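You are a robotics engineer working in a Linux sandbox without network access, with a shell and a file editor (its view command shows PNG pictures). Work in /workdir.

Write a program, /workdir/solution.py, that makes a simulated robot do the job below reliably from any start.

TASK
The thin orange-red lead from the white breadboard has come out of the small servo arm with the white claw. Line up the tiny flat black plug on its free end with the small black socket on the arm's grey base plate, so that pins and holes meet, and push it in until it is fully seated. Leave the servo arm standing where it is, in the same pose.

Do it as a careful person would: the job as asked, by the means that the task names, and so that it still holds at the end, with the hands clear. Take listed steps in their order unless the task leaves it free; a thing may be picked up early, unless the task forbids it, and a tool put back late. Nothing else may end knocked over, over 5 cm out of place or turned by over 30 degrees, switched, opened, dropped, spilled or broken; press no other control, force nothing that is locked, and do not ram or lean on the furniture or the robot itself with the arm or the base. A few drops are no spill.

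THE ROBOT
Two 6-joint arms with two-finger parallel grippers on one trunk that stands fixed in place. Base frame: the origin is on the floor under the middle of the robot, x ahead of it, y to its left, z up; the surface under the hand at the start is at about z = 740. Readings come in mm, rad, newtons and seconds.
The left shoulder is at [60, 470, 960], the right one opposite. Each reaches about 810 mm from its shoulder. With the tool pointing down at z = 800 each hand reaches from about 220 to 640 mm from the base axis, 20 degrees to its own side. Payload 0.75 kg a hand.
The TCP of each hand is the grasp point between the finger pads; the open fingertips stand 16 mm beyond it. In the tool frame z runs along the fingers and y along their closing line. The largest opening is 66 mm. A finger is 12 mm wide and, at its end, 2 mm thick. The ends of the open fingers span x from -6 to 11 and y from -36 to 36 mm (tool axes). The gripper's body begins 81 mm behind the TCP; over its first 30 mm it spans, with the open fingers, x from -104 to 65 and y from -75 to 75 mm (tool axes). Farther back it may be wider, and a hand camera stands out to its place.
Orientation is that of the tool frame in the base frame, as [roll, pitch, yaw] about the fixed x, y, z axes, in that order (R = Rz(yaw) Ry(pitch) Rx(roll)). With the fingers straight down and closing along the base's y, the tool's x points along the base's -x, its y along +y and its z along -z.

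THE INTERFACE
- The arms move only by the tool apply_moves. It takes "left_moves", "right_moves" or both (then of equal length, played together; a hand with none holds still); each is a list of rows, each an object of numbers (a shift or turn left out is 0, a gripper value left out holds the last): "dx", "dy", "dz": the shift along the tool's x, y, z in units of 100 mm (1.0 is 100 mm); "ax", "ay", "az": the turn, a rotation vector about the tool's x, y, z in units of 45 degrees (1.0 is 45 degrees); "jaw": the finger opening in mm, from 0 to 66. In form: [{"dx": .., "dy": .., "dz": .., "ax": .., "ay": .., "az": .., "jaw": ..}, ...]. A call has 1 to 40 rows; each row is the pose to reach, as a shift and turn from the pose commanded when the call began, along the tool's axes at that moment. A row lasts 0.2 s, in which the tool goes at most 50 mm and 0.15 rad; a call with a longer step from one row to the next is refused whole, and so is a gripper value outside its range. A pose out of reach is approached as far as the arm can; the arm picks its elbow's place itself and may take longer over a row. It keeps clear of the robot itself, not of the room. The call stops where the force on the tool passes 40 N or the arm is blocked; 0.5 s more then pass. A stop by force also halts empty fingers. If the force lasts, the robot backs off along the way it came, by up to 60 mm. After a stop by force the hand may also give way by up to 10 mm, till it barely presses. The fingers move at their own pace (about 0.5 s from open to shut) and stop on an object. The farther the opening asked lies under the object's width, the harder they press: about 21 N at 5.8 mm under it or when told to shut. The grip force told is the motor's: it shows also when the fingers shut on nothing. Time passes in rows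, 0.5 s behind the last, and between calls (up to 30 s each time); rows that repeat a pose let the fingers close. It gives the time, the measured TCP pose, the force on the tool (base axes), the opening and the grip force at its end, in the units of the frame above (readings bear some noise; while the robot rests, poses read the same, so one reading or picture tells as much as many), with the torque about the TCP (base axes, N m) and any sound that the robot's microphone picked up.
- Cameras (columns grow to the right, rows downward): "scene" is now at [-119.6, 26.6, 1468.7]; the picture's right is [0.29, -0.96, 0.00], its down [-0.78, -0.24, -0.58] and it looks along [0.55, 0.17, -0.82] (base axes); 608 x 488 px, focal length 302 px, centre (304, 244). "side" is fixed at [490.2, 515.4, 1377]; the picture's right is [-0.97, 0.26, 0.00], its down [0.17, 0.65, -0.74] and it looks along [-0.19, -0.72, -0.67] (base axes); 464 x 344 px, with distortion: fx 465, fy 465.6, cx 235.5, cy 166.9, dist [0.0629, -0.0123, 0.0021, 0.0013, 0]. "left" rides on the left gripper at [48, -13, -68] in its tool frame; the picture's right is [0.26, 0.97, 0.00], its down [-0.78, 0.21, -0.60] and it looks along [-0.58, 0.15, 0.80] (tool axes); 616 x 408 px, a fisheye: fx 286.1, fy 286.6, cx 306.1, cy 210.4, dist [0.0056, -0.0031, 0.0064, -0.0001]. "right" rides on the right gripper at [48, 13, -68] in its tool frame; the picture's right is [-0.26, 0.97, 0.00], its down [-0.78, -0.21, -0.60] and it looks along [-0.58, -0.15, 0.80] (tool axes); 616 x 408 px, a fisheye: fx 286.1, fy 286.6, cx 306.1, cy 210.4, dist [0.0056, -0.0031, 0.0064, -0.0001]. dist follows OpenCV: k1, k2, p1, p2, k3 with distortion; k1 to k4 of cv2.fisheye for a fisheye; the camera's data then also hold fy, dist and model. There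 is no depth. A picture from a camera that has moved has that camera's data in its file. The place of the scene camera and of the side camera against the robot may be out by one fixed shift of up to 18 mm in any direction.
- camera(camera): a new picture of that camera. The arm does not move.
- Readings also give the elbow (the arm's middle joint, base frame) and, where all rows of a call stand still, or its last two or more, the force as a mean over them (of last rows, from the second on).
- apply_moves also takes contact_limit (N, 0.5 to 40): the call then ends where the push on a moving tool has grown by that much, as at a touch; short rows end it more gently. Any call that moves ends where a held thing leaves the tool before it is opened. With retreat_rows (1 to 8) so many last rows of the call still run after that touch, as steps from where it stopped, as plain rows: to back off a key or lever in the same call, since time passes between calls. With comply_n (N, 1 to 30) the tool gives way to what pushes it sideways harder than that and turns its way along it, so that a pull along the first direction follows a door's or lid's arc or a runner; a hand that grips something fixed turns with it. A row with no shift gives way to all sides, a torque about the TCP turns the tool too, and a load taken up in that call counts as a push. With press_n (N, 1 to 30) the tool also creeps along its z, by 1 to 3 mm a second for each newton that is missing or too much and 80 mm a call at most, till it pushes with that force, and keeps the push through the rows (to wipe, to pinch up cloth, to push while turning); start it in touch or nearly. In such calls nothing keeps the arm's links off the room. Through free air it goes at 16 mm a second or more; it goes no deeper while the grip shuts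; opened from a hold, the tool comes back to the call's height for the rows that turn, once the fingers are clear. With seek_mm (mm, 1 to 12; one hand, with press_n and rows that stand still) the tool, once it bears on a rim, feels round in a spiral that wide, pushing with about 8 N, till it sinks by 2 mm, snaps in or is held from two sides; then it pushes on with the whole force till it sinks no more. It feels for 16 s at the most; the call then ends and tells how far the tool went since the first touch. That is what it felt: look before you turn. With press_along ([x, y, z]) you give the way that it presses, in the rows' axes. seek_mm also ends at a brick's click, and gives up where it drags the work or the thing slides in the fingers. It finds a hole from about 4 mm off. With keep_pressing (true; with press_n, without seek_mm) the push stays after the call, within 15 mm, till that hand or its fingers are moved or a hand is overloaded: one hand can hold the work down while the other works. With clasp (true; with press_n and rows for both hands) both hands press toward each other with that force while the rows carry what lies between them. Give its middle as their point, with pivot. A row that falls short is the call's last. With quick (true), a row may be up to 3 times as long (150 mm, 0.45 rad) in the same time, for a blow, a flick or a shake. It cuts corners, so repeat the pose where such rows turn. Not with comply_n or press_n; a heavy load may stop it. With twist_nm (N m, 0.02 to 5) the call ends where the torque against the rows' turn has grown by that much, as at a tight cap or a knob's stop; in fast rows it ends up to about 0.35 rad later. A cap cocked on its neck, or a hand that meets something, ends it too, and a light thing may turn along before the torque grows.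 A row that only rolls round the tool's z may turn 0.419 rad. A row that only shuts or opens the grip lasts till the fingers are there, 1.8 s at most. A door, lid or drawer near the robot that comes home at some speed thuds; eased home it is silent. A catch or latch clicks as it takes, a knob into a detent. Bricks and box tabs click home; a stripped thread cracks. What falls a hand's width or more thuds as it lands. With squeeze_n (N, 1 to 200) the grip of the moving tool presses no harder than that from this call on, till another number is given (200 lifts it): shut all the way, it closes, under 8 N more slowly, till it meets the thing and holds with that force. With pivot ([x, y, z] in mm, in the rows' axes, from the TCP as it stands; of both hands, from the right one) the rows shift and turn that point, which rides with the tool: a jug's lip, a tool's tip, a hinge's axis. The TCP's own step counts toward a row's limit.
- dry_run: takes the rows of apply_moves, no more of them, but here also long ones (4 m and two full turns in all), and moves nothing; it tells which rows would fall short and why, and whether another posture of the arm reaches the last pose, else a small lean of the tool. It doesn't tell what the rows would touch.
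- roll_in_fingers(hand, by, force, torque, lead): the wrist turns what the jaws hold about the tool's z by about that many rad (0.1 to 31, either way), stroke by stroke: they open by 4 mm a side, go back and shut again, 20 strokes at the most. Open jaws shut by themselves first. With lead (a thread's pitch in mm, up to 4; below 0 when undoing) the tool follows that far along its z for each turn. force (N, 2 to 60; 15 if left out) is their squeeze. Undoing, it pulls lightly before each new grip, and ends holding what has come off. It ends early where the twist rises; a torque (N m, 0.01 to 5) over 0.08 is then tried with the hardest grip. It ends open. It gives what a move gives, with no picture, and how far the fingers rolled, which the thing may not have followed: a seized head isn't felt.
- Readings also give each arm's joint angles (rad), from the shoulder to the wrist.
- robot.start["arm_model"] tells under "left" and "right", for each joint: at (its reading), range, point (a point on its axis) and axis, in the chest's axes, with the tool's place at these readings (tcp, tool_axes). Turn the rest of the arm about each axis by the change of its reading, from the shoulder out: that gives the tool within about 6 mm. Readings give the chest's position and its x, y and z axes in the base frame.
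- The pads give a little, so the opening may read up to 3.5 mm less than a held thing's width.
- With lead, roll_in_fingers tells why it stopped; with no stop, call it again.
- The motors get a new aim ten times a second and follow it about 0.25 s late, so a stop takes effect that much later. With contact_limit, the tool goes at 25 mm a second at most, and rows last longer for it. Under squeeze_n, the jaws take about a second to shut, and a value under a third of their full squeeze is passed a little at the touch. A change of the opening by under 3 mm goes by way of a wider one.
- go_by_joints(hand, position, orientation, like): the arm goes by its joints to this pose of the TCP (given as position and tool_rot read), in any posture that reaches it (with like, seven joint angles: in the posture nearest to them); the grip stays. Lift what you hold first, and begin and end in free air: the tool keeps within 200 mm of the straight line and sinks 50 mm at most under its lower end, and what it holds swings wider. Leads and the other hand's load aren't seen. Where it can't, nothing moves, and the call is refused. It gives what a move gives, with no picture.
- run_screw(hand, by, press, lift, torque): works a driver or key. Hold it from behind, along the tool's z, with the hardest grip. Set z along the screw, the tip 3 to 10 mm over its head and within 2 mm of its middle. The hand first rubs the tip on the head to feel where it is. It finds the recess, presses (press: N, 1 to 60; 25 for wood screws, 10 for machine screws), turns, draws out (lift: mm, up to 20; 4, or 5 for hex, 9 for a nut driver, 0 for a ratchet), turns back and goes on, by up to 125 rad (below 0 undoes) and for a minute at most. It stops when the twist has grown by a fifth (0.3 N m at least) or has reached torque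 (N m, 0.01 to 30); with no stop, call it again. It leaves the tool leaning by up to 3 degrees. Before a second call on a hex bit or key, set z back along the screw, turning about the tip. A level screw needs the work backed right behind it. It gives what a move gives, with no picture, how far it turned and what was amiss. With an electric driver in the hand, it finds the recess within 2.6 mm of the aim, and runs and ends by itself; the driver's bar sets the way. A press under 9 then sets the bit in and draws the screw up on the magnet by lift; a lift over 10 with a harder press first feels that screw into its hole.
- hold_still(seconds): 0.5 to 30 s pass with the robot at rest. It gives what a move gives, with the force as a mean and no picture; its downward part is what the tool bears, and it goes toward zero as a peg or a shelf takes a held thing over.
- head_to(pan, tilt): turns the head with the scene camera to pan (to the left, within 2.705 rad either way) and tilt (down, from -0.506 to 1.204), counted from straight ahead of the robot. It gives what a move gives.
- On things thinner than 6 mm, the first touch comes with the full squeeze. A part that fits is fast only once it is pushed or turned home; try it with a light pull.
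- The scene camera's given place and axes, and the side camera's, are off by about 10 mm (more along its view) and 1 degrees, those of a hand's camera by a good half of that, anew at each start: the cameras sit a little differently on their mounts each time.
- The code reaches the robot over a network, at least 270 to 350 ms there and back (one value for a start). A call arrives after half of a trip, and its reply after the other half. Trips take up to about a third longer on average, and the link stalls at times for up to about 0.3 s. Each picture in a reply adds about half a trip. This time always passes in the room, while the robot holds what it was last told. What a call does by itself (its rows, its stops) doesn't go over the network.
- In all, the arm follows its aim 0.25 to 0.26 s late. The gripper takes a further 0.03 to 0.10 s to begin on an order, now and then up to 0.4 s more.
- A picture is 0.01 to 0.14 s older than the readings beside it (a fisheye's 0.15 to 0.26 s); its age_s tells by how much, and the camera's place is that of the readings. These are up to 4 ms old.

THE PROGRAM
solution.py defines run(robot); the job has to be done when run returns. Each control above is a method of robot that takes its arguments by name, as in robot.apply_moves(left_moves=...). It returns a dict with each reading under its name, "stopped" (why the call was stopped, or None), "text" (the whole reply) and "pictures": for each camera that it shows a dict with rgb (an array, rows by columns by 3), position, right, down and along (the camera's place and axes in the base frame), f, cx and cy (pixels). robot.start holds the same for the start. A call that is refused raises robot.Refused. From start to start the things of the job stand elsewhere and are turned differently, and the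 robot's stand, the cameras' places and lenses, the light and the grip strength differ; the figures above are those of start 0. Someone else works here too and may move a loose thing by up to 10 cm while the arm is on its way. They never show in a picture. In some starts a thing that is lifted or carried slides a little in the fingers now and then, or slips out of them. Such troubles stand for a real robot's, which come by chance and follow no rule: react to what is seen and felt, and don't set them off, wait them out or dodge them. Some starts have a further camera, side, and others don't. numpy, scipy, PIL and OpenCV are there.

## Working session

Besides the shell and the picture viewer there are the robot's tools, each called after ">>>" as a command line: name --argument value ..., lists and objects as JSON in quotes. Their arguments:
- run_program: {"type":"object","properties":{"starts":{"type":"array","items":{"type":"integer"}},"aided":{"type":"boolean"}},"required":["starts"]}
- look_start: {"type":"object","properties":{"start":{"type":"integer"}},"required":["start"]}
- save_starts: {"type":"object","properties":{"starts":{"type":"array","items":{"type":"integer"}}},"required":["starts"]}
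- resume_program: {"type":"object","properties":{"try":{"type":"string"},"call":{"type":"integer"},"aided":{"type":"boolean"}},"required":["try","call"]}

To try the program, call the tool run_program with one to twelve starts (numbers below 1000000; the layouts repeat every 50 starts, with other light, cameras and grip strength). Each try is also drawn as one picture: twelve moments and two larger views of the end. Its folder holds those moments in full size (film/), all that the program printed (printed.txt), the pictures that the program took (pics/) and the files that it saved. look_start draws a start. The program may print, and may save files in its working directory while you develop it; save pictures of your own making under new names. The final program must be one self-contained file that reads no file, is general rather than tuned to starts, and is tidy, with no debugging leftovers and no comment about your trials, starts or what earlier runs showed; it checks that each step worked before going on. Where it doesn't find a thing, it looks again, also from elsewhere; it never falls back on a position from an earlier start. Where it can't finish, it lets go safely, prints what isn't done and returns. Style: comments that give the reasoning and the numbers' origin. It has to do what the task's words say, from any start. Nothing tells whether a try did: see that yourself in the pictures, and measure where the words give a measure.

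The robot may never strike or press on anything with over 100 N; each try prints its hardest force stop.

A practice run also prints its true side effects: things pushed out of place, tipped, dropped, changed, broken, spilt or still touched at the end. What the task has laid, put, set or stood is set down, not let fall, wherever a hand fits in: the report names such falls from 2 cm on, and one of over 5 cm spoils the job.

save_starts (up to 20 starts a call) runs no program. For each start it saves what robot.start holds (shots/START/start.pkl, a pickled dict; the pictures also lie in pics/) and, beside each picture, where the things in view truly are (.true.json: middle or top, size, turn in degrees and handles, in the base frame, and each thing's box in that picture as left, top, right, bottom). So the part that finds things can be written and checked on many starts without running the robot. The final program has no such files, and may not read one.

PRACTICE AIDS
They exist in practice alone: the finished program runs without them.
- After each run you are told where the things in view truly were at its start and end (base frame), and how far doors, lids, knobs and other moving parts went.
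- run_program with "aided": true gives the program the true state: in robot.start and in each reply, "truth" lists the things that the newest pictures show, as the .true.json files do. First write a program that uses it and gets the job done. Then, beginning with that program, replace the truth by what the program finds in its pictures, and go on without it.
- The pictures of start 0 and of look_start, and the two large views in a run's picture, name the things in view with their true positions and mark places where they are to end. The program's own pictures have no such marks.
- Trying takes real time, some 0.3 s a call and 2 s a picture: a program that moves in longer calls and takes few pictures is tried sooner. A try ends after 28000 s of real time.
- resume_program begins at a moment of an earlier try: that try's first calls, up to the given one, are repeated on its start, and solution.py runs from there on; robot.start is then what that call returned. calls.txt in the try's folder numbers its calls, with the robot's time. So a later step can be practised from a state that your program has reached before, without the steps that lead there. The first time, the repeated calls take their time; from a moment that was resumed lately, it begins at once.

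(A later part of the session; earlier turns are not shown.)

>>> run_program --starts '[849739,143981,921629,912826,783747,85377,942484,950025,521183,629243,521786]'

```text
start 849739: the program ran to its end; ended at 212 s after 94 calls; force stops 0; side effects: none; picture: runs/071_start849739/film.png
truly, at the start (base frame, mm): servo lead rig plug middle [271.0, 101.0, 746.0], turned 70.0 degrees; servo claw rig middle [428.0, -100.0, 765.0], turned -43.0 degrees; claw turntable middle [426.0, -103.0, 815.0], turned to -0.0 degrees (shut -75.0, open 75.0); claw boom middle [456.0, -139.0, 826.0], turned to -0.0 degrees (shut -25.0, open 50.0); claw wrist middle [497.0, -173.0, 815.0], turned to 0.0 degrees (shut -75.0, open 75.0); claw finger middle [516.0, -209.0, 828.0], turned to 17.5 degrees (shut 0.0, open 35.0); claw thumb middle [543.0, -180.0, 828.0], turned to 17.5 degrees (shut 0.0, open 35.0); servo lead middle [482.0, 176.0, 770.0]; roll knob middle [494.0, 244.0, 769.0], turned to -0.0 degrees (shut -150.0, open 150.0); pan knob middle [474.0, 269.0, 769.0], turned to 0.0 degrees (shut -150.0, open 150.0); tilt knob middle [513.0, 219.0, 769.0], turned to -50.0 degrees (shut -150.0, open 150.0); knob board middle [522.0, 237.0, 760.0], turned -52.0 degrees; crocodile clip middle [550.0, 312.0, 800.0], turned -142.0 degrees; claw wire middle [566.0, 294.0, 798.0]; roll wire middle [553.0, 316.0, 793.0]; pan wire middle [555.0, 315.0, 794.0]
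truly, at the end (base frame, mm): servo lead rig plug middle [404.0, -49.0, 762.0], turned -49.0 degrees; servo claw rig middle [428.0, -100.0, 765.0], turned -43.0 degrees; crocodile clip middle [549.0, 313.0, 800.0], turned -144.0 degrees; pan wire middle [554.0, 315.0, 794.0]; stripboard middle [475.0, -645.0, 748.0], turned -84.0 degrees; claw wire middle [566.0, 294.0, 798.0]; claw finger middle [516.0, -209.0, 828.0], turned to 17.5 degrees (shut 0.0, open 35.0); tilt wire middle [598.0, 279.0, 802.0]; pliers middle [557.0, -666.0, 748.0], turned -94.0 degrees; weight disc middle [598.0, 313.0, 768.0], turned -102.0 degrees; breadboard middle [633.0, 320.0, 806.0], turned -144.0 degrees; claw wrist middle [497.0, -172.0, 815.0], turned to 0.1 degrees (shut -75.0, open 75.0); claw thumb middle [543.0, -180.0, 828.0], turned to 17.5 degrees (shut 0.0, open 35.0); fibreboard base plate middle [632.0, 400.0, 742.0], turned -113.0 degrees; test cube middle [650.0, -385.0, 748.0], turned -78.0 degrees; knob board middle [522.0, 236.0, 760.0], turned -52.0 degrees
truly, parts that move: claw turntable turns from -75 (shut) to 75 (open) degrees: -0 at the start, -0 to -0 on the way, 0 at the end; claw boom turns from -25 (shut) to 50 (open) degrees: -0 at the start, -0.2 to -0 on the way, -0.2 at the end; claw wrist turns from -75 (shut) to 75 (open) degrees: 0 at the start, 0 to 0.1 on the way, 0.1 at the end; claw finger turns from 0 (shut) to 35 (open) degrees: 17.5 at the start, 17.5 to 17.5 on the way, 17.5 at the end; claw thumb turns from 0 (shut) to 35 (open) degrees: 17.5 at the start, 17.5 to 17.5 on the way, 17.5 at the end; roll knob turns from -150 (shut) to 150 (open) degrees: -0 at the start, -0 to -0 on the way, -0 at the end; pan knob turns from -150 (shut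) to 150 (open) degrees: 0 at the start, 0 to 0 on the way, -0 at the end; tilt knob turns from -150 (shut) to 150 (open) degrees: -50 at the start, -50 to -50 on the way, -50 at the end

start 143981: the program ran to its end; ended at 299 s after 173 calls; force stops 0; side effects: none; picture: runs/071_start143981/film.png
truly, at the start (base frame, mm): servo lead rig plug middle [477.0, 129.0, 746.0], turned 1.0 degrees; servo claw rig middle [481.0, -41.0, 765.0], turned -102.0 degrees; claw finger middle [432.0, -172.0, 828.0], turned to 17.5 degrees (shut 0.0, open 35.0); claw thumb middle [471.0, -181.0, 828.0], turned to 17.5 degrees (shut 0.0, open 35.0); claw wrist middle [454.0, -138.0, 815.0], turned to 0.0 degrees (shut -75.0, open 75.0); claw boom middle [462.0, -85.0, 826.0], turned to -0.0 degrees (shut -25.0, open 50.0); claw turntable middle [477.0, -40.0, 815.0], turned to -0.0 degrees (shut -75.0, open 75.0); roll knob middle [544.0, 294.0, 769.0], turned to -0.0 degrees (shut -150.0, open 150.0); tilt knob middle [563.0, 269.0, 769.0], turned to -50.0 degrees (shut -150.0, open 150.0); claw knob middle [583.0, 244.0, 769.0], turned to 0.0 degrees (shut -150.0, open 150.0); knob board middle [572.0, 287.0, 760.0], turned -52.0 degrees; crocodile clip middle [600.0, 362.0, 800.0], turned -142.0 degrees; claw wire middle [616.0, 344.0, 798.0]; roll wire middle [603.0, 366.0, 793.0]; servo lead middle [603.0, 248.0, 761.0]; pan wire middle [605.0, 365.0, 794.0]
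truly, at the end (base frame, mm): servo lead rig plug middle [513.0, 6.0, 762.0], turned -108.0 degrees; servo claw rig middle [481.0, -41.0, 765.0], turned -102.0 degrees; crocodile clip middle [600.0, 362.0, 800.0], turned -142.0 degrees; stripboard middle [525.0, -595.0, 748.0], turned -84.0 degrees; pan wire middle [605.0, 365.0, 794.0]; claw wire middle [616.0, 344.0, 798.0]; claw finger middle [433.0, -172.0, 828.0], turned to 17.5 degrees (shut 0.0, open 35.0); claw thumb middle [471.0, -180.0, 828.0], turned to 17.5 degrees (shut 0.0, open 35.0); tilt knob middle [563.0, 269.0, 769.0], turned to -50.0 degrees (shut -150.0, open 150.0); pliers middle [607.0, -616.0, 748.0], turned -94.0 degrees; timer chip middle [663.0, 359.0, 804.0], turned -142.0 degrees; tilt wire middle [649.0, 330.0, 801.0]; knob board middle [572.0, 287.0, 760.0], turned -52.0 degrees; weight disc middle [649.0, 363.0, 768.0], turned -102.0 degrees; capacitor middle [674.0, 336.0, 814.0], turned -142.0 degrees; breadboard middle [684.0, 371.0, 806.0], turned -142.0 degrees
truly, parts that move: claw finger turns from 0 (shut) to 35 (open) degrees: 17.5 at the start, 17.5 to 17.5 on the way, 17.5 at the end; claw thumb turns from 0 (shut) to 35 (open) degrees: 17.5 at the start, 17.5 to 17.5 on the way, 17.5 at the end; claw wrist turns from -75 (shut) to 75 (open) degrees: 0 at the start, 0 to 0.1 on the way, 0.1 at the end; claw boom turns from -25 (shut) to 50 (open) degrees: -0 at the start, -0.2 to -0 on the way, -0.2 at the end; claw turntable turns from -75 (shut) to 75 (open) degrees: -0 at the start, -0 to -0 on the way, -0 at the end; roll knob turns from -150 (shut) to 150 (open) degrees: -0 at the start, -0 to -0 on the way, 0 at the end; tilt knob turns from -150 (shut) to 150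 (open) degrees: -50 at the start, -50 to -50 on the way, -50 at the end; claw knob turns from -150 (shut) to 150 (open) degrees: 0 at the start, 0 to 0 on the way, -0 at the end
the fingers are 0.0 mm apart, not on the plug as planned

start 921629: the program ran to its end; ended at 194 s after 95 calls; force stops 0; side effects: none; picture: runs/071_start921629/film.png
truly, at the start (base frame, mm): servo lead rig plug middle [301.0, 197.0, 746.0], turned 109.0 degrees; servo claw rig middle [319.0, 34.0, 765.0], turned -79.0 degrees; claw boom middle [319.0, -14.0, 826.0], turned to -0.0 degrees (shut -25.0, open 50.0); claw thumb middle [365.0, -98.0, 828.0], turned to 17.5 degrees (shut 0.0, open 35.0); claw wrist middle [332.0, -65.0, 815.0], turned to 0.0 degrees (shut -75.0, open 75.0); claw finger middle [327.0, -106.0, 828.0], turned to 17.5 degrees (shut 0.0, open 35.0); claw turntable middle [315.0, 33.0, 815.0], turned to -0.0 degrees (shut -75.0, open 75.0); crocodile clip middle [550.0, 362.0, 800.0], turned -142.0 degrees; pan wire middle [555.0, 365.0, 794.0]; roll wire middle [553.0, 366.0, 793.0]; claw wire middle [566.0, 344.0, 798.0]; pan knob middle [474.0, 319.0, 769.0], turned to 0.0 degrees (shut -150.0, open 150.0); tilt wire middle [599.0, 330.0, 801.0]; timer chip middle [613.0, 359.0, 804.0], turned -142.0 degrees; roll knob middle [494.0, 294.0, 769.0], turned to -0.0 degrees (shut -150.0, open 150.0); servo lead board plug middle [643.0, 367.0, 813.0], turned -142.0 degrees
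truly, at the end (base frame, mm): servo lead rig plug middle [329.0, 89.0, 762.0], turned -79.0 degrees; servo claw rig middle [319.0, 34.0, 765.0], turned -79.0 degrees; crocodile clip middle [550.0, 362.0, 800.0], turned -142.0 degrees; roll wire middle [553.0, 366.0, 793.0]; pan wire middle [555.0, 365.0, 794.0]; stripboard middle [475.0, -595.0, 748.0], turned -84.0 degrees; claw wire middle [566.0, 344.0, 798.0]; tilt wire middle [599.0, 330.0, 801.0]; pliers middle [557.0, -616.0, 748.0], turned -94.0 degrees; weight disc middle [599.0, 363.0, 768.0], turned -102.0 degrees; knob board middle [522.0, 287.0, 760.0], turned -52.0 degrees; breadboard middle [634.0, 371.0, 806.0], turned -142.0 degrees; crocodile clip middle [608.0, 288.0, 793.0], turned -142.0 degrees; servo lead middle [511.0, 228.0, 767.0]; fibreboard base plate middle [632.0, 451.0, 742.0], turned -113.0 degrees; screw dish middle [680.0, -410.0, 753.0], turned -90.0 degrees
truly, parts that move: claw boom turns from -25 (shut) to 50 (open) degrees: -0 at the start, -0.1 to -0 on the way, -0.1 at the end; claw thumb turns from 0 (shut) to 35 (open) degrees: 17.5 at the start, 17.5 to 17.5 on the way, 17.5 at the end; claw wrist turns from -75 (shut) to 75 (open) degrees: 0 at the start, 0 to 0 on the way, 0 at the end; claw finger turns from 0 (shut) to 35 (open) degrees: 17.5 at the start, 17.5 to 17.5 on the way, 17.5 at the end; claw turntable turns from -75 (shut) to 75 (open) degrees: -0 at the start, -0 to -0 on the way, -0 at the end; pan knob turns from -150 (shut) to 150 (open) degrees: 0 at the start, 0 to 0 on the way, 0 at the end; roll knob turns from -150 (shut) to 150 (open) degrees: -0 at the start, -0 to -0 on the way, -0 at the end; tilt knob turns from -150 (shut) to 150 (open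) degrees: -50 at the start, -50 to -50 on the way, -50 at the end

start 912826: the program ran to its end; ended at 170 s after 91 calls; force stops 0; side effects: none; picture: runs/071_start912826/film.png
truly, at the start (base frame, mm): servo lead rig plug middle [408.0, 170.0, 746.0], turned 58.0 degrees; servo claw rig middle [426.0, -28.0, 765.0], turned 80.0 degrees; claw turntable middle [430.0, -29.0, 815.0], turned to -0.0 degrees (shut -75.0, open 75.0); claw boom middle [443.0, 16.0, 826.0], turned to -0.0 degrees (shut -25.0, open 50.0); claw wrist middle [450.0, 69.0, 815.0], turned to 0.0 degrees (shut -75.0, open 75.0); claw thumb middle [431.0, 112.0, 828.0], turned to 17.5 degrees (shut 0.0, open 35.0); claw finger middle [470.0, 105.0, 828.0], turned to 17.5 degrees (shut 0.0, open 35.0); pan knob middle [474.0, 319.0, 769.0], turned to 0.0 degrees (shut -150.0, open 150.0); roll knob middle [494.0, 294.0, 769.0], turned to -0.0 degrees (shut -150.0, open 150.0); claw knob middle [533.0, 244.0, 769.0], turned to 0.0 degrees (shut -150.0, open 150.0); knob board middle [522.0, 287.0, 760.0], turned -52.0 degrees; crocodile clip middle [550.0, 362.0, 800.0], turned -142.0 degrees; claw wire middle [566.0, 344.0, 798.0]; roll wire middle [553.0, 366.0, 793.0]; pan wire middle [555.0, 365.0, 794.0]; tilt wire middle [599.0, 330.0, 801.0]
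truly, at the end (base frame, mm): servo lead rig plug middle [396.0, -75.0, 762.0], turned 80.0 degrees; servo claw rig middle [426.0, -28.0, 765.0], turned 80.0 degrees; crocodile clip middle [550.0, 362.0, 800.0], turned -144.0 degrees; roll wire middle [553.0, 365.0, 793.0]; pan wire middle [555.0, 365.0, 794.0]; stripboard middle [475.0, -595.0, 748.0], turned -84.0 degrees; claw wire middle [566.0, 344.0, 798.0]; roll knob middle [494.0, 294.0, 769.0], turned to -0.0 degrees (shut -150.0, open 150.0); timer chip middle [613.0, 357.0, 804.0], turned -144.0 degrees; tilt wire middle [598.0, 329.0, 802.0]; capacitor middle [623.0, 333.0, 814.0], turned -144.0 degrees; pliers middle [557.0, -615.0, 748.0], turned -94.0 degrees; tilt knob middle [513.0, 269.0, 769.0], turned to -50.0 degrees (shut -150.0, open 150.0); weight disc middle [598.0, 363.0, 768.0], turned -102.0 degrees; knob board middle [522.0, 287.0, 760.0], turned -52.0 degrees; breadboard middle [635.0, 368.0, 806.0], turned -144.0 degrees
truly, parts that move: claw turntable turns from -75 (shut) to 75 (open) degrees: -0 at the start, -0 to -0 on the way, 0 at the end; claw boom turns from -25 (shut) to 50 (open) degrees: -0 at the start, -0.1 to -0 on the way, -0.1 at the end; claw wrist turns from -75 (shut) to 75 (open) degrees: 0 at the start, 0 to 0.1 on the way, 0.1 at the end; claw thumb turns from 0 (shut) to 35 (open) degrees: 17.5 at the start, 17.5 to 17.5 on the way, 17.5 at the end; claw finger turns from 0 (shut) to 35 (open) degrees: 17.5 at the start, 17.5 to 17.5 on the way, 17.5 at the end; pan knob turns from -150 (shut) to 150 (open) degrees: 0 at the start, 0 to 0 on the way, -0 at the end; roll knob turns from -150 (shut) to 150 (open) degrees: -0 at the start, -0 to -0 on the way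, -0 at the end; claw knob turns from -150 (shut) to 150 (open) degrees: 0 at the start, 0 to 0 on the way, -0 at the end
The socket lies at the end of the lead's reach, so the breadboard may have been drawn along.

start 783747: the program ran to its end; ended at 188 s after 89 calls; force stops 0; side effects: none; picture: runs/071_start783747/film.png
truly, at the start (base frame, mm): servo lead rig plug middle [402.0, 142.0, 746.0], turned 112.0 degrees; servo claw rig middle [429.0, -24.0, 765.0], turned 53.0 degrees; claw turntable middle [432.0, -26.0, 815.0], turned to -0.0 degrees (shut -75.0, open 75.0); claw thumb middle [498.0, 98.0, 828.0], turned to 17.5 degrees (shut 0.0, open 35.0); claw boom middle [465.0, 7.0, 826.0], turned to -0.0 degrees (shut -25.0, open 50.0); claw wrist middle [495.0, 52.0, 815.0], turned to 0.0 degrees (shut -75.0, open 75.0); claw finger middle [529.0, 74.0, 828.0], turned to 17.5 degrees (shut 0.0, open 35.0); servo lead middle [607.0, 220.0, 766.0]; pan knob middle [574.0, 319.0, 769.0], turned to 0.0 degrees (shut -150.0, open 150.0); roll knob middle [594.0, 294.0, 769.0], turned to -0.0 degrees (shut -150.0, open 150.0); knob board middle [622.0, 287.0, 760.0], turned -52.0 degrees
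truly, at the end (base frame, mm): servo lead rig plug middle [380.0, -52.0, 762.0], turned 52.0 degrees; servo claw rig middle [429.0, -24.0, 765.0], turned 52.0 degrees; stripboard middle [575.0, -595.0, 748.0], turned -84.0 degrees; crocodile clip middle [631.0, 326.0, 801.0], turned -161.0 degrees; pan wire middle [637.0, 328.0, 795.0]; claw wire middle [640.0, 305.0, 799.0]; knob board middle [580.0, 266.0, 760.0], turned -71.0 degrees; pliers middle [657.0, -615.0, 748.0], turned -94.0 degrees; weight disc middle [698.0, 363.0, 768.0], turned -102.0 degrees; crocodile clip middle [661.0, 238.0, 789.0], turned -161.0 degrees; claw thumb middle [498.0, 98.0, 828.0], turned to 17.5 degrees (shut 0.0, open 35.0); breadboard middle [713.0, 307.0, 805.0], turned -161.0 degrees; fibreboard base plate middle [732.0, 451.0, 742.0], turned -113.0 degrees
truly, parts that move: claw turntable turns from -75 (shut) to 75 (open) degrees: -0 at the start, -0 to -0 on the way, -0 at the end; claw thumb turns from 0 (shut) to 35 (open) degrees: 17.5 at the start, 17.5 to 17.5 on the way, 17.5 at the end; claw boom turns from -25 (shut) to 50 (open) degrees: -0 at the start, -0.1 to -0 on the way, -0.1 at the end; claw wrist turns from -75 (shut) to 75 (open) degrees: 0 at the start, 0 to 0 on the way, 0 at the end; claw finger turns from 0 (shut) to 35 (open) degrees: 17.5 at the start, 17.5 to 17.5 on the way, 17.5 at the end; pan knob turns from -150 (shut) to 150 (open) degrees: 0 at the start, 0 to 0 on the way, 0 at the end; roll knob turns from -150 (shut) to 150 (open) degrees: -0 at the start, -0 to -0 on the way, -0 at the end; tilt knob turns from -150 (shut) to 150 (open) degrees: -50 at the start, -50 to -50 on the way, -50 at the end
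The socket lies at the end of the lead's reach, so the breadboard may have been drawn along.

start 85377: the program ran to its end; ended at 208 s after 95 calls; force stops 0; side effects: none; picture: runs/071_start85377/film.png
truly, at the start (base frame, mm): servo lead rig plug middle [356.0, 221.0, 746.0], turned -106.0 degrees; servo claw rig middle [445.0, -119.0, 765.0], turned -109.0 degrees; claw boom middle [421.0, -160.0, 826.0], turned to -0.0 degrees (shut -25.0, open 50.0); claw turntable middle [442.0, -118.0, 815.0], turned to -0.0 degrees (shut -75.0, open 75.0); claw wrist middle [407.0, -212.0, 815.0], turned to 0.0 degrees (shut -75.0, open 75.0); claw finger middle [382.0, -244.0, 828.0], turned to 17.5 degrees (shut 0.0, open 35.0); claw thumb middle [419.0, -257.0, 828.0], turned to 17.5 degrees (shut 0.0, open 35.0); pan knob middle [524.0, 319.0, 769.0], turned to 0.0 degrees (shut -150.0, open 150.0); roll knob middle [544.0, 294.0, 769.0], turned to -0.0 degrees (shut -150.0, open 150.0); servo lead middle [573.0, 264.0, 763.0]; knob board middle [572.0, 287.0, 760.0], turned -52.0 degrees; crocodile clip middle [600.0, 362.0, 800.0], turned -142.0 degrees; claw wire middle [616.0, 344.0, 798.0]; roll wire middle [603.0, 366.0, 793.0]; pan wire middle [605.0, 365.0, 794.0]; tilt wire middle [649.0, 330.0, 801.0]
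truly, at the end (base frame, mm): servo lead rig plug middle [482.0, -77.0, 762.0], turned -114.0 degrees; servo claw rig middle [445.0, -119.0, 765.0], turned -109.0 degrees; claw thumb middle [419.0, -257.0, 828.0], turned to 17.5 degrees (shut 0.0, open 35.0); claw finger middle [382.0, -244.0, 828.0], turned to 17.5 degrees (shut 0.0, open 35.0); stripboard middle [525.0, -595.0, 748.0], turned -84.0 degrees; claw wrist middle [407.0, -212.0, 815.0], turned to 0.0 degrees (shut -75.0, open 75.0); claw boom middle [421.0, -160.0, 826.0], turned to -0.1 degrees (shut -25.0, open 50.0); pliers middle [607.0, -615.0, 748.0], turned -94.0 degrees; knob board middle [572.0, 287.0, 760.0], turned -52.0 degrees; weight disc middle [648.0, 363.0, 768.0], turned -102.0 degrees; breadboard middle [684.0, 371.0, 806.0], turned -142.0 degrees; crocodile clip middle [658.0, 288.0, 793.0], turned -142.0 degrees; fibreboard base plate middle [682.0, 451.0, 742.0], turned -113.0 degrees; claw turntable middle [442.0, -118.0, 815.0], turned to 0.0 degrees (shut -75.0, open 75.0); test cube middle [700.0, -335.0, 748.0], turned -78.0 degrees; screw dish middle [730.0, -410.0, 753.0], turned -90.0 degrees
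truly, parts that move: claw boom turns from -25 (shut) to 50 (open) degrees: -0 at the start, -0.1 to -0 on the way, -0.1 at the end; claw turntable turns from -75 (shut) to 75 (open) degrees: -0 at the start, -0 to -0 on the way, 0 at the end; claw wrist turns from -75 (shut) to 75 (open) degrees: 0 at the start, 0 to 0 on the way, 0 at the end; claw finger turns from 0 (shut) to 35 (open) degrees: 17.5 at the start, 17.5 to 17.5 on the way, 17.5 at the end; claw thumb turns from 0 (shut) to 35 (open) degrees: 17.5 at the start, 17.5 to 17.5 on the way, 17.5 at the end; pan knob turns from -150 (shut) to 150 (open) degrees: 0 at the start, 0 to 0 on the way, 0 at the end; roll knob turns from -150 (shut) to 150 (open) degrees: -0 at the start, -0 to -0 on the way, -0 at the end; tilt knob turns from -150 (shut) to 150 (open) degrees: -50 at the start, -50 to -50 on the way, -50 at the end

start 942484: the program ran to its end; ended at 193 s after 93 calls; force stops 0; side effects: none; picture: runs/071_start942484/film.png
truly, at the start (base frame, mm): servo lead rig plug middle [439.0, 215.0, 746.0], turned 15.0 degrees; servo claw rig middle [428.0, 38.0, 765.0], turned -114.0 degrees; claw finger middle [354.0, -81.0, 828.0], turned to 17.5 degrees (shut 0.0, open 35.0); claw thumb middle [390.0, -97.0, 828.0], turned to 17.5 degrees (shut 0.0, open 35.0); claw wrist middle [382.0, -51.0, 815.0], turned to 0.0 degrees (shut -75.0, open 75.0); claw boom middle [401.0, -1.0, 826.0], turned to -0.0 degrees (shut -25.0, open 50.0); claw turntable middle [425.0, 39.0, 815.0], turned to -0.0 degrees (shut -75.0, open 75.0); pan knob middle [524.0, 269.0, 769.0], turned to 0.0 degrees (shut -150.0, open 150.0); roll knob middle [544.0, 244.0, 769.0], turned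 to -0.0 degrees (shut -150.0, open 150.0); crocodile clip middle [600.0, 312.0, 800.0], turned -142.0 degrees; roll wire middle [603.0, 316.0, 793.0]; pan wire middle [605.0, 315.0, 794.0]; claw wire middle [616.0, 294.0, 798.0]; tilt knob middle [563.0, 219.0, 769.0], turned to -50.0 degrees (shut -150.0, open 150.0); knob board middle [572.0, 237.0, 760.0], turned -52.0 degrees; claw knob middle [583.0, 194.0, 769.0], turned to 0.0 degrees (shut -150.0, open 150.0)
truly, at the end (base frame, mm): servo lead rig plug middle [468.0, 77.0, 762.0], turned -114.0 degrees; servo claw rig middle [428.0, 38.0, 765.0], turned -114.0 degrees; crocodile clip middle [600.0, 312.0, 800.0], turned -142.0 degrees; pan knob middle [524.0, 269.0, 769.0], turned to 0.0 degrees (shut -150.0, open 150.0); roll wire middle [603.0, 316.0, 793.0]; pan wire middle [605.0, 315.0, 794.0]; stripboard middle [525.0, -645.0, 748.0], turned -84.0 degrees; claw wire middle [616.0, 294.0, 798.0]; roll knob middle [544.0, 244.0, 769.0], turned to -0.0 degrees (shut -150.0, open 150.0); tilt wire middle [649.0, 280.0, 801.0]; tilt knob middle [563.0, 219.0, 769.0], turned to -50.0 degrees (shut -150.0, open 150.0); weight disc middle [648.0, 313.0, 768.0], turned -102.0 degrees; knob board middle [572.0, 237.0, 760.0], turned -52.0 degrees; pliers middle [607.0, -665.0, 748.0], turned -94.0 degrees; breadboard middle [684.0, 321.0, 806.0], turned -142.0 degrees; fibreboard base plate middle [682.0, 401.0, 742.0], turned -113.0 degrees
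truly, parts that move: claw finger turns from 0 (shut) to 35 (open) degrees: 17.5 at the start, 17.5 to 17.5 on the way, 17.5 at the end; claw thumb turns from 0 (shut) to 35 (open) degrees: 17.5 at the start, 17.5 to 17.5 on the way, 17.5 at the end; claw wrist turns from -75 (shut) to 75 (open) degrees: 0 at the start, 0 to 0 on the way, 0 at the end; claw boom turns from -25 (shut) to 50 (open) degrees: -0 at the start, -0.1 to -0 on the way, -0.1 at the end; claw turntable turns from -75 (shut) to 75 (open) degrees: -0 at the start, -0 to -0 on the way, 0 at the end; pan knob turns from -150 (shut) to 150 (open) degrees: 0 at the start, 0 to 0 on the way, 0 at the end; roll knob turns from -150 (shut) to 150 (open) degrees: -0 at the start, -0 to -0 on the way, -0 at the end; tilt knob turns from -150 (shut) to 150 (open) degrees: -50 at the start, -50 to -50 on the way, -50 at the end

start 950025: the program ran to its end; ended at 174 s after 93 calls; force stops 0; side effects: none; picture: runs/071_start950025/film.png
truly, at the start (base frame, mm): servo lead rig plug middle [378.0, 71.0, 746.0], turned 121.0 degrees; servo claw rig middle [471.0, -17.0, 765.0], turned 75.0 degrees; claw thumb middle [487.0, 122.0, 828.0], turned to 17.5 degrees (shut 0.0, open 35.0); claw wrist middle [502.0, 78.0, 815.0], turned to 0.0 degrees (shut -75.0, open 75.0); claw boom middle [492.0, 26.0, 826.0], turned to -0.0 degrees (shut -25.0, open 50.0); claw finger middle [525.0, 112.0, 828.0], turned to 17.5 degrees (shut 0.0, open 35.0); claw turntable middle [474.0, -18.0, 815.0], turned to -0.0 degrees (shut -75.0, open 75.0); servo lead middle [568.0, 196.0, 764.0]; pan knob middle [524.0, 319.0, 769.0], turned to 0.0 degrees (shut -150.0, open 150.0); knob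 board middle [572.0, 287.0, 760.0], turned -52.0 degrees; crocodile clip middle [600.0, 362.0, 800.0], turned -142.0 degrees; claw wire middle [616.0, 344.0, 798.0]; pan wire middle [605.0, 365.0, 794.0]; crocodile clip middle [659.0, 288.0, 793.0], turned -142.0 degrees; tilt wire middle [649.0, 330.0, 801.0]
truly, at the end (base frame, mm): servo lead rig plug middle [437.0, -62.0, 762.0], turned 76.0 degrees; servo claw rig middle [471.0, -17.0, 765.0], turned 75.0 degrees; stripboard middle [525.0, -595.0, 748.0], turned -84.0 degrees; crocodile clip middle [600.0, 362.0, 800.0], turned -142.0 degrees; roll wire middle [603.0, 365.0, 793.0]; pan wire middle [605.0, 365.0, 794.0]; roll knob middle [544.0, 294.0, 769.0], turned to -0.0 degrees (shut -150.0, open 150.0); claw wire middle [616.0, 344.0, 798.0]; tilt knob middle [563.0, 269.0, 769.0], turned to -50.0 degrees (shut -150.0, open 150.0); pliers middle [607.0, -616.0, 748.0], turned -94.0 degrees; knob board middle [572.0, 287.0, 760.0], turned -52.0 degrees; tilt wire middle [649.0, 329.0, 801.0]; timer chip middle [663.0, 358.0, 804.0], turned -143.0 degrees; weight disc middle [649.0, 363.0, 768.0], turned -102.0 degrees; capacitor middle [674.0, 335.0, 814.0], turned -143.0 degrees; breadboard middle [684.0, 370.0, 806.0], turned -143.0 degrees
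truly, parts that move: claw thumb turns from 0 (shut) to 35 (open) degrees: 17.5 at the start, 17.5 to 17.5 on the way, 17.5 at the end; claw wrist turns from -75 (shut) to 75 (open) degrees: 0 at the start, 0 to 0 on the way, 0 at the end; claw boom turns from -25 (shut) to 50 (open) degrees: -0 at the start, -0.1 to -0 on the way, -0.1 at the end; claw finger turns from 0 (shut) to 35 (open) degrees: 17.5 at the start, 17.5 to 17.5 on the way, 17.5 at the end; claw turntable turns from -75 (shut) to 75 (open) degrees: -0 at the start, -0 to -0 on the way, 0 at the end; pan knob turns from -150 (shut) to 150 (open) degrees: 0 at the start, 0 to 0 on the way, 0 at the end; roll knob turns from -150 (shut) to 150 (open) degrees: -0 at the start, -0 to -0 on the way, -0 at the end; claw knob turns from -150 (shut) to 150 (open) degrees: 0 at the start, 0 to 0 on the way, 0 at the end

start 521183: the program ran to its end; ended at 1603 s after 667 calls; force stops 1, the hardest at 40 N; side effects: none; picture: runs/071_start521183/film.png
truly, at the start (base frame, mm): servo lead rig plug middle [286.0, 57.0, 746.0], turned 165.0 degrees; servo claw rig middle [396.0, -62.0, 765.0], turned 18.0 degrees; claw turntable middle [397.0, -65.0, 815.0], turned to -0.0 degrees (shut -75.0, open 75.0); claw boom middle [443.0, -57.0, 826.0], turned to -0.0 degrees (shut -25.0, open 50.0); claw wrist middle [493.0, -37.0, 815.0], turned to 0.0 degrees (shut -75.0, open 75.0); claw finger middle [534.0, -39.0, 828.0], turned to 17.5 degrees (shut 0.0, open 35.0); pan knob middle [474.0, 219.0, 769.0], turned to 0.0 degrees (shut -150.0, open 150.0); claw thumb middle [522.0, -1.0, 828.0], turned to 17.5 degrees (shut 0.0, open 35.0); roll knob middle [494.0, 194.0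, 769.0], turned to -0.0 degrees (shut -150.0, open 150.0); servo lead middle [510.0, 131.0, 764.0]; crocodile clip middle [550.0, 262.0, 800.0], turned -142.0 degrees; knob board middle [522.0, 187.0, 760.0], turned -52.0 degrees; claw wire middle [566.0, 244.0, 798.0]; roll wire middle [553.0, 266.0, 793.0]; pan wire middle [555.0, 265.0, 794.0]; tilt wire middle [599.0, 230.0, 801.0]
truly, at the end (base frame, mm): servo lead rig plug middle [393.0, 151.0, 743.0], turned 127.0 degrees; servo claw rig middle [396.0, -62.0, 765.0], turned 18.0 degrees; crocodile clip middle [547.0, 276.0, 800.0], turned -152.0 degrees; pan wire middle [553.0, 278.0, 794.0]; stripboard middle [475.0, -695.0, 748.0], turned -84.0 degrees; test cube middle [650.0, -435.0, 748.0], turned -78.0 degrees; tilt wire middle [590.0, 236.0, 801.0]; pliers middle [557.0, -715.0, 748.0], turned -94.0 degrees; breadboard middle [632.0, 270.0, 806.0], turned -152.0 degrees; weight disc middle [599.0, 263.0, 768.0], turned -102.0 degrees; fibreboard base plate middle [632.0, 351.0, 742.0], turned -113.0 degrees; knob board middle [507.0, 207.0, 760.0], turned -61.0 degrees; screw dish middle [680.0, -510.0, 753.0], turned -90.0 degrees; crocodile clip middle [591.0, 193.0, 793.0], turned -152.0 degrees; claw turntable middle [397.0, -65.0, 815.0], turned to -0.0 degrees (shut -75.0, open 75.0); servo lead middle [557.0, 142.0, 756.0]
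truly, parts that move: claw turntable turns from -75 (shut) to 75 (open) degrees: -0 at the start, -0 to -0 on the way, -0 at the end; claw boom turns from -25 (shut) to 50 (open) degrees: -0 at the start, -0.2 to -0 on the way, -0.2 at the end; claw wrist turns from -75 (shut) to 75 (open) degrees: 0 at the start, 0 to 0.1 on the way, 0.1 at the end; claw finger turns from 0 (shut) to 35 (open) degrees: 17.5 at the start, 17.5 to 17.5 on the way, 17.5 at the end; pan knob turns from -150 (shut) to 150 (open) degrees: 0 at the start, 0 to 0 on the way, -0 at the end; claw thumb turns from 0 (shut) to 35 (open) degrees: 17.5 at the start, 17.5 to 17.5 on the way, 17.5 at the end; roll knob turns from -150 (shut) to 150 (open) degrees: -0 at the start, -0 to -0 on the way, -0 at the end; claw knob turns from -150 (shut) to 150 (open) degrees: 0 at the start, 0 to 0 on the way, 0 at the end
the plug came out again when it was let go
close views show no plug near [334. -51. 750.]
the fingers are 0.5 mm apart, not on the plug as planned
held like this, the plug cannot be brought to the socket
the fingers are 0.0 mm apart, not on the plug as planned
the right hand has no clear way
the right hand did not get there: stopped in row 4 (right hand): the force on the tool passed its limit at 40 N (the readings are from after the stop); the commanded pose is now the measured one
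the right hand has no clear way
the fingers are 0.0 mm apart, not on the plug as planned
the right hand has no clear way
the fingers are 0.0 mm apart, not on the plug as planned
Not done: the plug is not in its socket.

start 629243: the program ran to its end; ended at 209 s after 104 calls; force stops 0; side effects: none; picture: runs/071_start629243/film.png
truly, at the start (base frame, mm): servo lead rig plug middle [498.0, 68.0, 746.0], turned 118.0 degrees; servo claw rig middle [430.0, -108.0, 765.0], turned 174.0 degrees; claw thumb middle [290.0, -113.0, 828.0], turned to 17.5 degrees (shut 0.0, open 35.0); claw finger middle [294.0, -74.0, 828.0], turned to 17.5 degrees (shut 0.0, open 35.0); claw boom middle [385.0, -94.0, 826.0], turned to -0.0 degrees (shut -25.0, open 50.0); claw wrist middle [331.0, -91.0, 815.0], turned to 0.0 degrees (shut -75.0, open 75.0); claw turntable middle [430.0, -104.0, 815.0], turned to -0.0 degrees (shut -75.0, open 75.0); roll knob middle [494.0, 244.0, 769.0], turned to -0.0 degrees (shut -150.0, open 150.0); pan knob middle [474.0, 269.0, 769.0], turned to 0.0 degrees (shut -150.0, open 150.0); knob board middle [522.0, 237.0, 760.0], turned -52.0 degrees; crocodile clip middle [550.0, 312.0, 800.0], turned -142.0 degrees; claw wire middle [566.0, 294.0, 798.0]; roll wire middle [553.0, 316.0, 793.0]; pan wire middle [555.0, 315.0, 794.0]; crocodile clip middle [608.0, 238.0, 793.0], turned -142.0 degrees; tilt wire middle [599.0, 280.0, 801.0]
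truly, at the end (base frame, mm): servo lead rig plug middle [480.0, -134.0, 762.0], turned 173.0 degrees; servo claw rig middle [430.0, -108.0, 765.0], turned 174.0 degrees; crocodile clip middle [550.0, 312.0, 800.0], turned -142.0 degrees; pan wire middle [555.0, 315.0, 794.0]; stripboard middle [475.0, -645.0, 748.0], turned -84.0 degrees; pan knob middle [474.0, 269.0, 769.0], turned to 0.0 degrees (shut -150.0, open 150.0); roll knob middle [494.0, 244.0, 769.0], turned to -0.0 degrees (shut -150.0, open 150.0); pliers middle [557.0, -665.0, 748.0], turned -94.0 degrees; weight disc middle [598.0, 313.0, 768.0], turned -102.0 degrees; breadboard middle [634.0, 321.0, 806.0], turned -142.0 degrees; knob board middle [522.0, 237.0, 760.0], turned -52.0 degrees; fibreboard base plate middle [632.0, 401.0, 742.0], turned -113.0 degrees; test cube middle [650.0, -385.0, 748.0], turned -78.0 degrees; screw dish middle [680.0, -460.0, 753.0], turned -90.0 degrees; claw thumb middle [290.0, -113.0, 828.0], turned to 17.5 degrees (shut 0.0, open 35.0); claw turntable middle [431.0, -105.0, 815.0], turned to -0.0 degrees (shut -75.0, open 75.0)
truly, parts that move: claw thumb turns from 0 (shut) to 35 (open) degrees: 17.5 at the start, 17.5 to 17.5 on the way, 17.5 at the end; claw finger turns from 0 (shut) to 35 (open) degrees: 17.5 at the start, 17.5 to 17.5 on the way, 17.5 at the end; claw boom turns from -25 (shut) to 50 (open) degrees: -0 at the start, -0.1 to -0 on the way, -0.1 at the end; claw wrist turns from -75 (shut) to 75 (open) degrees: 0 at the start, 0 to 0.1 on the way, 0.1 at the end; claw turntable turns from -75 (shut) to 75 (open) degrees: -0 at the start, -0 to -0 on the way, -0 at the end; roll knob turns from -150 (shut) to 150 (open) degrees: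 -0 at the start, -0 to -0 on the way, -0 at the end; pan knob turns from -150 (shut) to 150 (open) degrees: 0 at the start, 0 to 0 on the way, 0 at the end; claw knob turns from -150 (shut) to 150 (open) degrees: 0 at the start, 0 to 0 on the way, 0 at the end

start 521786: the program ran to its end; ended at 1900 s after 1023 calls; force stops 0; side effects: none; picture: runs/071_start521786/film.png
truly, at the start (base frame, mm): servo lead rig plug middle [498.0, 46.0, 746.0], turned -112.0 degrees; servo claw rig middle [443.0, -158.0, 765.0], turned 173.0 degrees; claw boom middle [398.0, -143.0, 826.0], turned to -0.0 degrees (shut -25.0, open 50.0); claw thumb middle [303.0, -162.0, 828.0], turned to 17.5 degrees (shut 0.0, open 35.0); claw finger middle [308.0, -122.0, 828.0], turned to 17.5 degrees (shut 0.0, open 35.0); claw wrist middle [344.0, -140.0, 815.0], turned to 0.0 degrees (shut -75.0, open 75.0); claw turntable middle [443.0, -154.0, 815.0], turned to -0.0 degrees (shut -75.0, open 75.0); pan knob middle [524.0, 219.0, 769.0], turned to 0.0 degrees (shut -150.0, open 150.0); roll knob middle [544.0, 194.0, 769.0], turned to -0.0 degrees (shut -150.0, open 150.0); knob board middle [572.0, 187.0, 760.0], turned -52.0 degrees; crocodile clip middle [600.0, 262.0, 800.0], turned -142.0 degrees; claw wire middle [616.0, 244.0, 798.0]; roll wire middle [603.0, 266.0, 793.0]; pan wire middle [605.0, 265.0, 794.0]; crocodile clip middle [658.0, 188.0, 793.0], turned -142.0 degrees; tilt wire middle [649.0, 230.0, 801.0]
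truly, at the end (base frame, mm): servo lead rig plug middle [334.0, 35.0, 744.0], turned -117.0 degrees; servo claw rig middle [442.0, -158.0, 765.0], turned 174.0 degrees; claw thumb middle [302.0, -159.0, 825.0], turned to 17.5 degrees (shut 0.0, open 35.0); pan wire middle [605.0, 265.0, 794.0]; stripboard middle [525.0, -695.0, 748.0], turned -84.0 degrees; pan knob middle [524.0, 219.0, 769.0], turned to -0.0 degrees (shut -150.0, open 150.0); claw boom middle [397.0, -143.0, 825.0], turned to -1.6 degrees (shut -25.0, open 50.0); claw turntable middle [443.0, -154.0, 815.0], turned to -1.2 degrees (shut -75.0, open 75.0); claw wrist middle [344.0, -139.0, 812.0], turned to 0.8 degrees (shut -75.0, open 75.0); roll knob middle [544.0, 194.0, 769.0], turned to -0.0 degrees (shut -150.0, open 150.0); claw finger middle [307.0, -120.0, 824.0], turned to 17.5 degrees (shut 0.0, open 35.0); pliers middle [607.0, -715.0, 748.0], turned -94.0 degrees; weight disc middle [648.0, 263.0, 768.0], turned -102.0 degrees; test cube middle [700.0, -435.0, 748.0], turned -78.0 degrees; fibreboard base plate middle [682.0, 350.0, 742.0], turned -113.0 degrees; breadboard middle [684.0, 271.0, 806.0], turned -142.0 degrees
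truly, parts that move: claw boom turns from -25 (shut) to 50 (open) degrees: -0 at the start, -1.6 to -0 on the way, -1.6 at the end; claw thumb turns from 0 (shut) to 35 (open) degrees: 17.5 at the start, 17.5 to 17.5 on the way, 17.5 at the end; claw finger turns from 0 (shut) to 35 (open) degrees: 17.5 at the start, 17.5 to 17.5 on the way, 17.5 at the end; claw wrist turns from -75 (shut) to 75 (open) degrees: 0 at the start, 0 to 0.8 on the way, 0.8 at the end; claw turntable turns from -75 (shut) to 75 (open) degrees: -0 at the start, -1.2 to 1.5 on the way, -1.2 at the end; pan knob turns from -150 (shut) to 150 (open) degrees: 0 at the start, 0 to 0 on the way, -0 at the end; roll knob turns from -150 (shut) to 150 (open) degrees: -0 at the start, -0 to -0 on the way, -0 at the end; claw knob turns from -150 (shut) to 150 (open) degrees: 0 at the start, 0 to 0 on the way, -0 at the end
the plug does not go into the socket
the fingers are 0.9 mm apart, not on the plug as planned
the fingers are 0.0 mm apart, not on the plug as planned
the fingers are 0.2 mm apart, not on the plug as planned
the plug does not go into the socket
the fingers are 1.2 mm apart, not on the plug as planned
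the plug does not show between the fingers
the fingers are 0.9 mm apart, not on the plug as planned
the fingers are 1.4 mm apart, not on the plug as planned
Not done: the plug is not in its socket.
```

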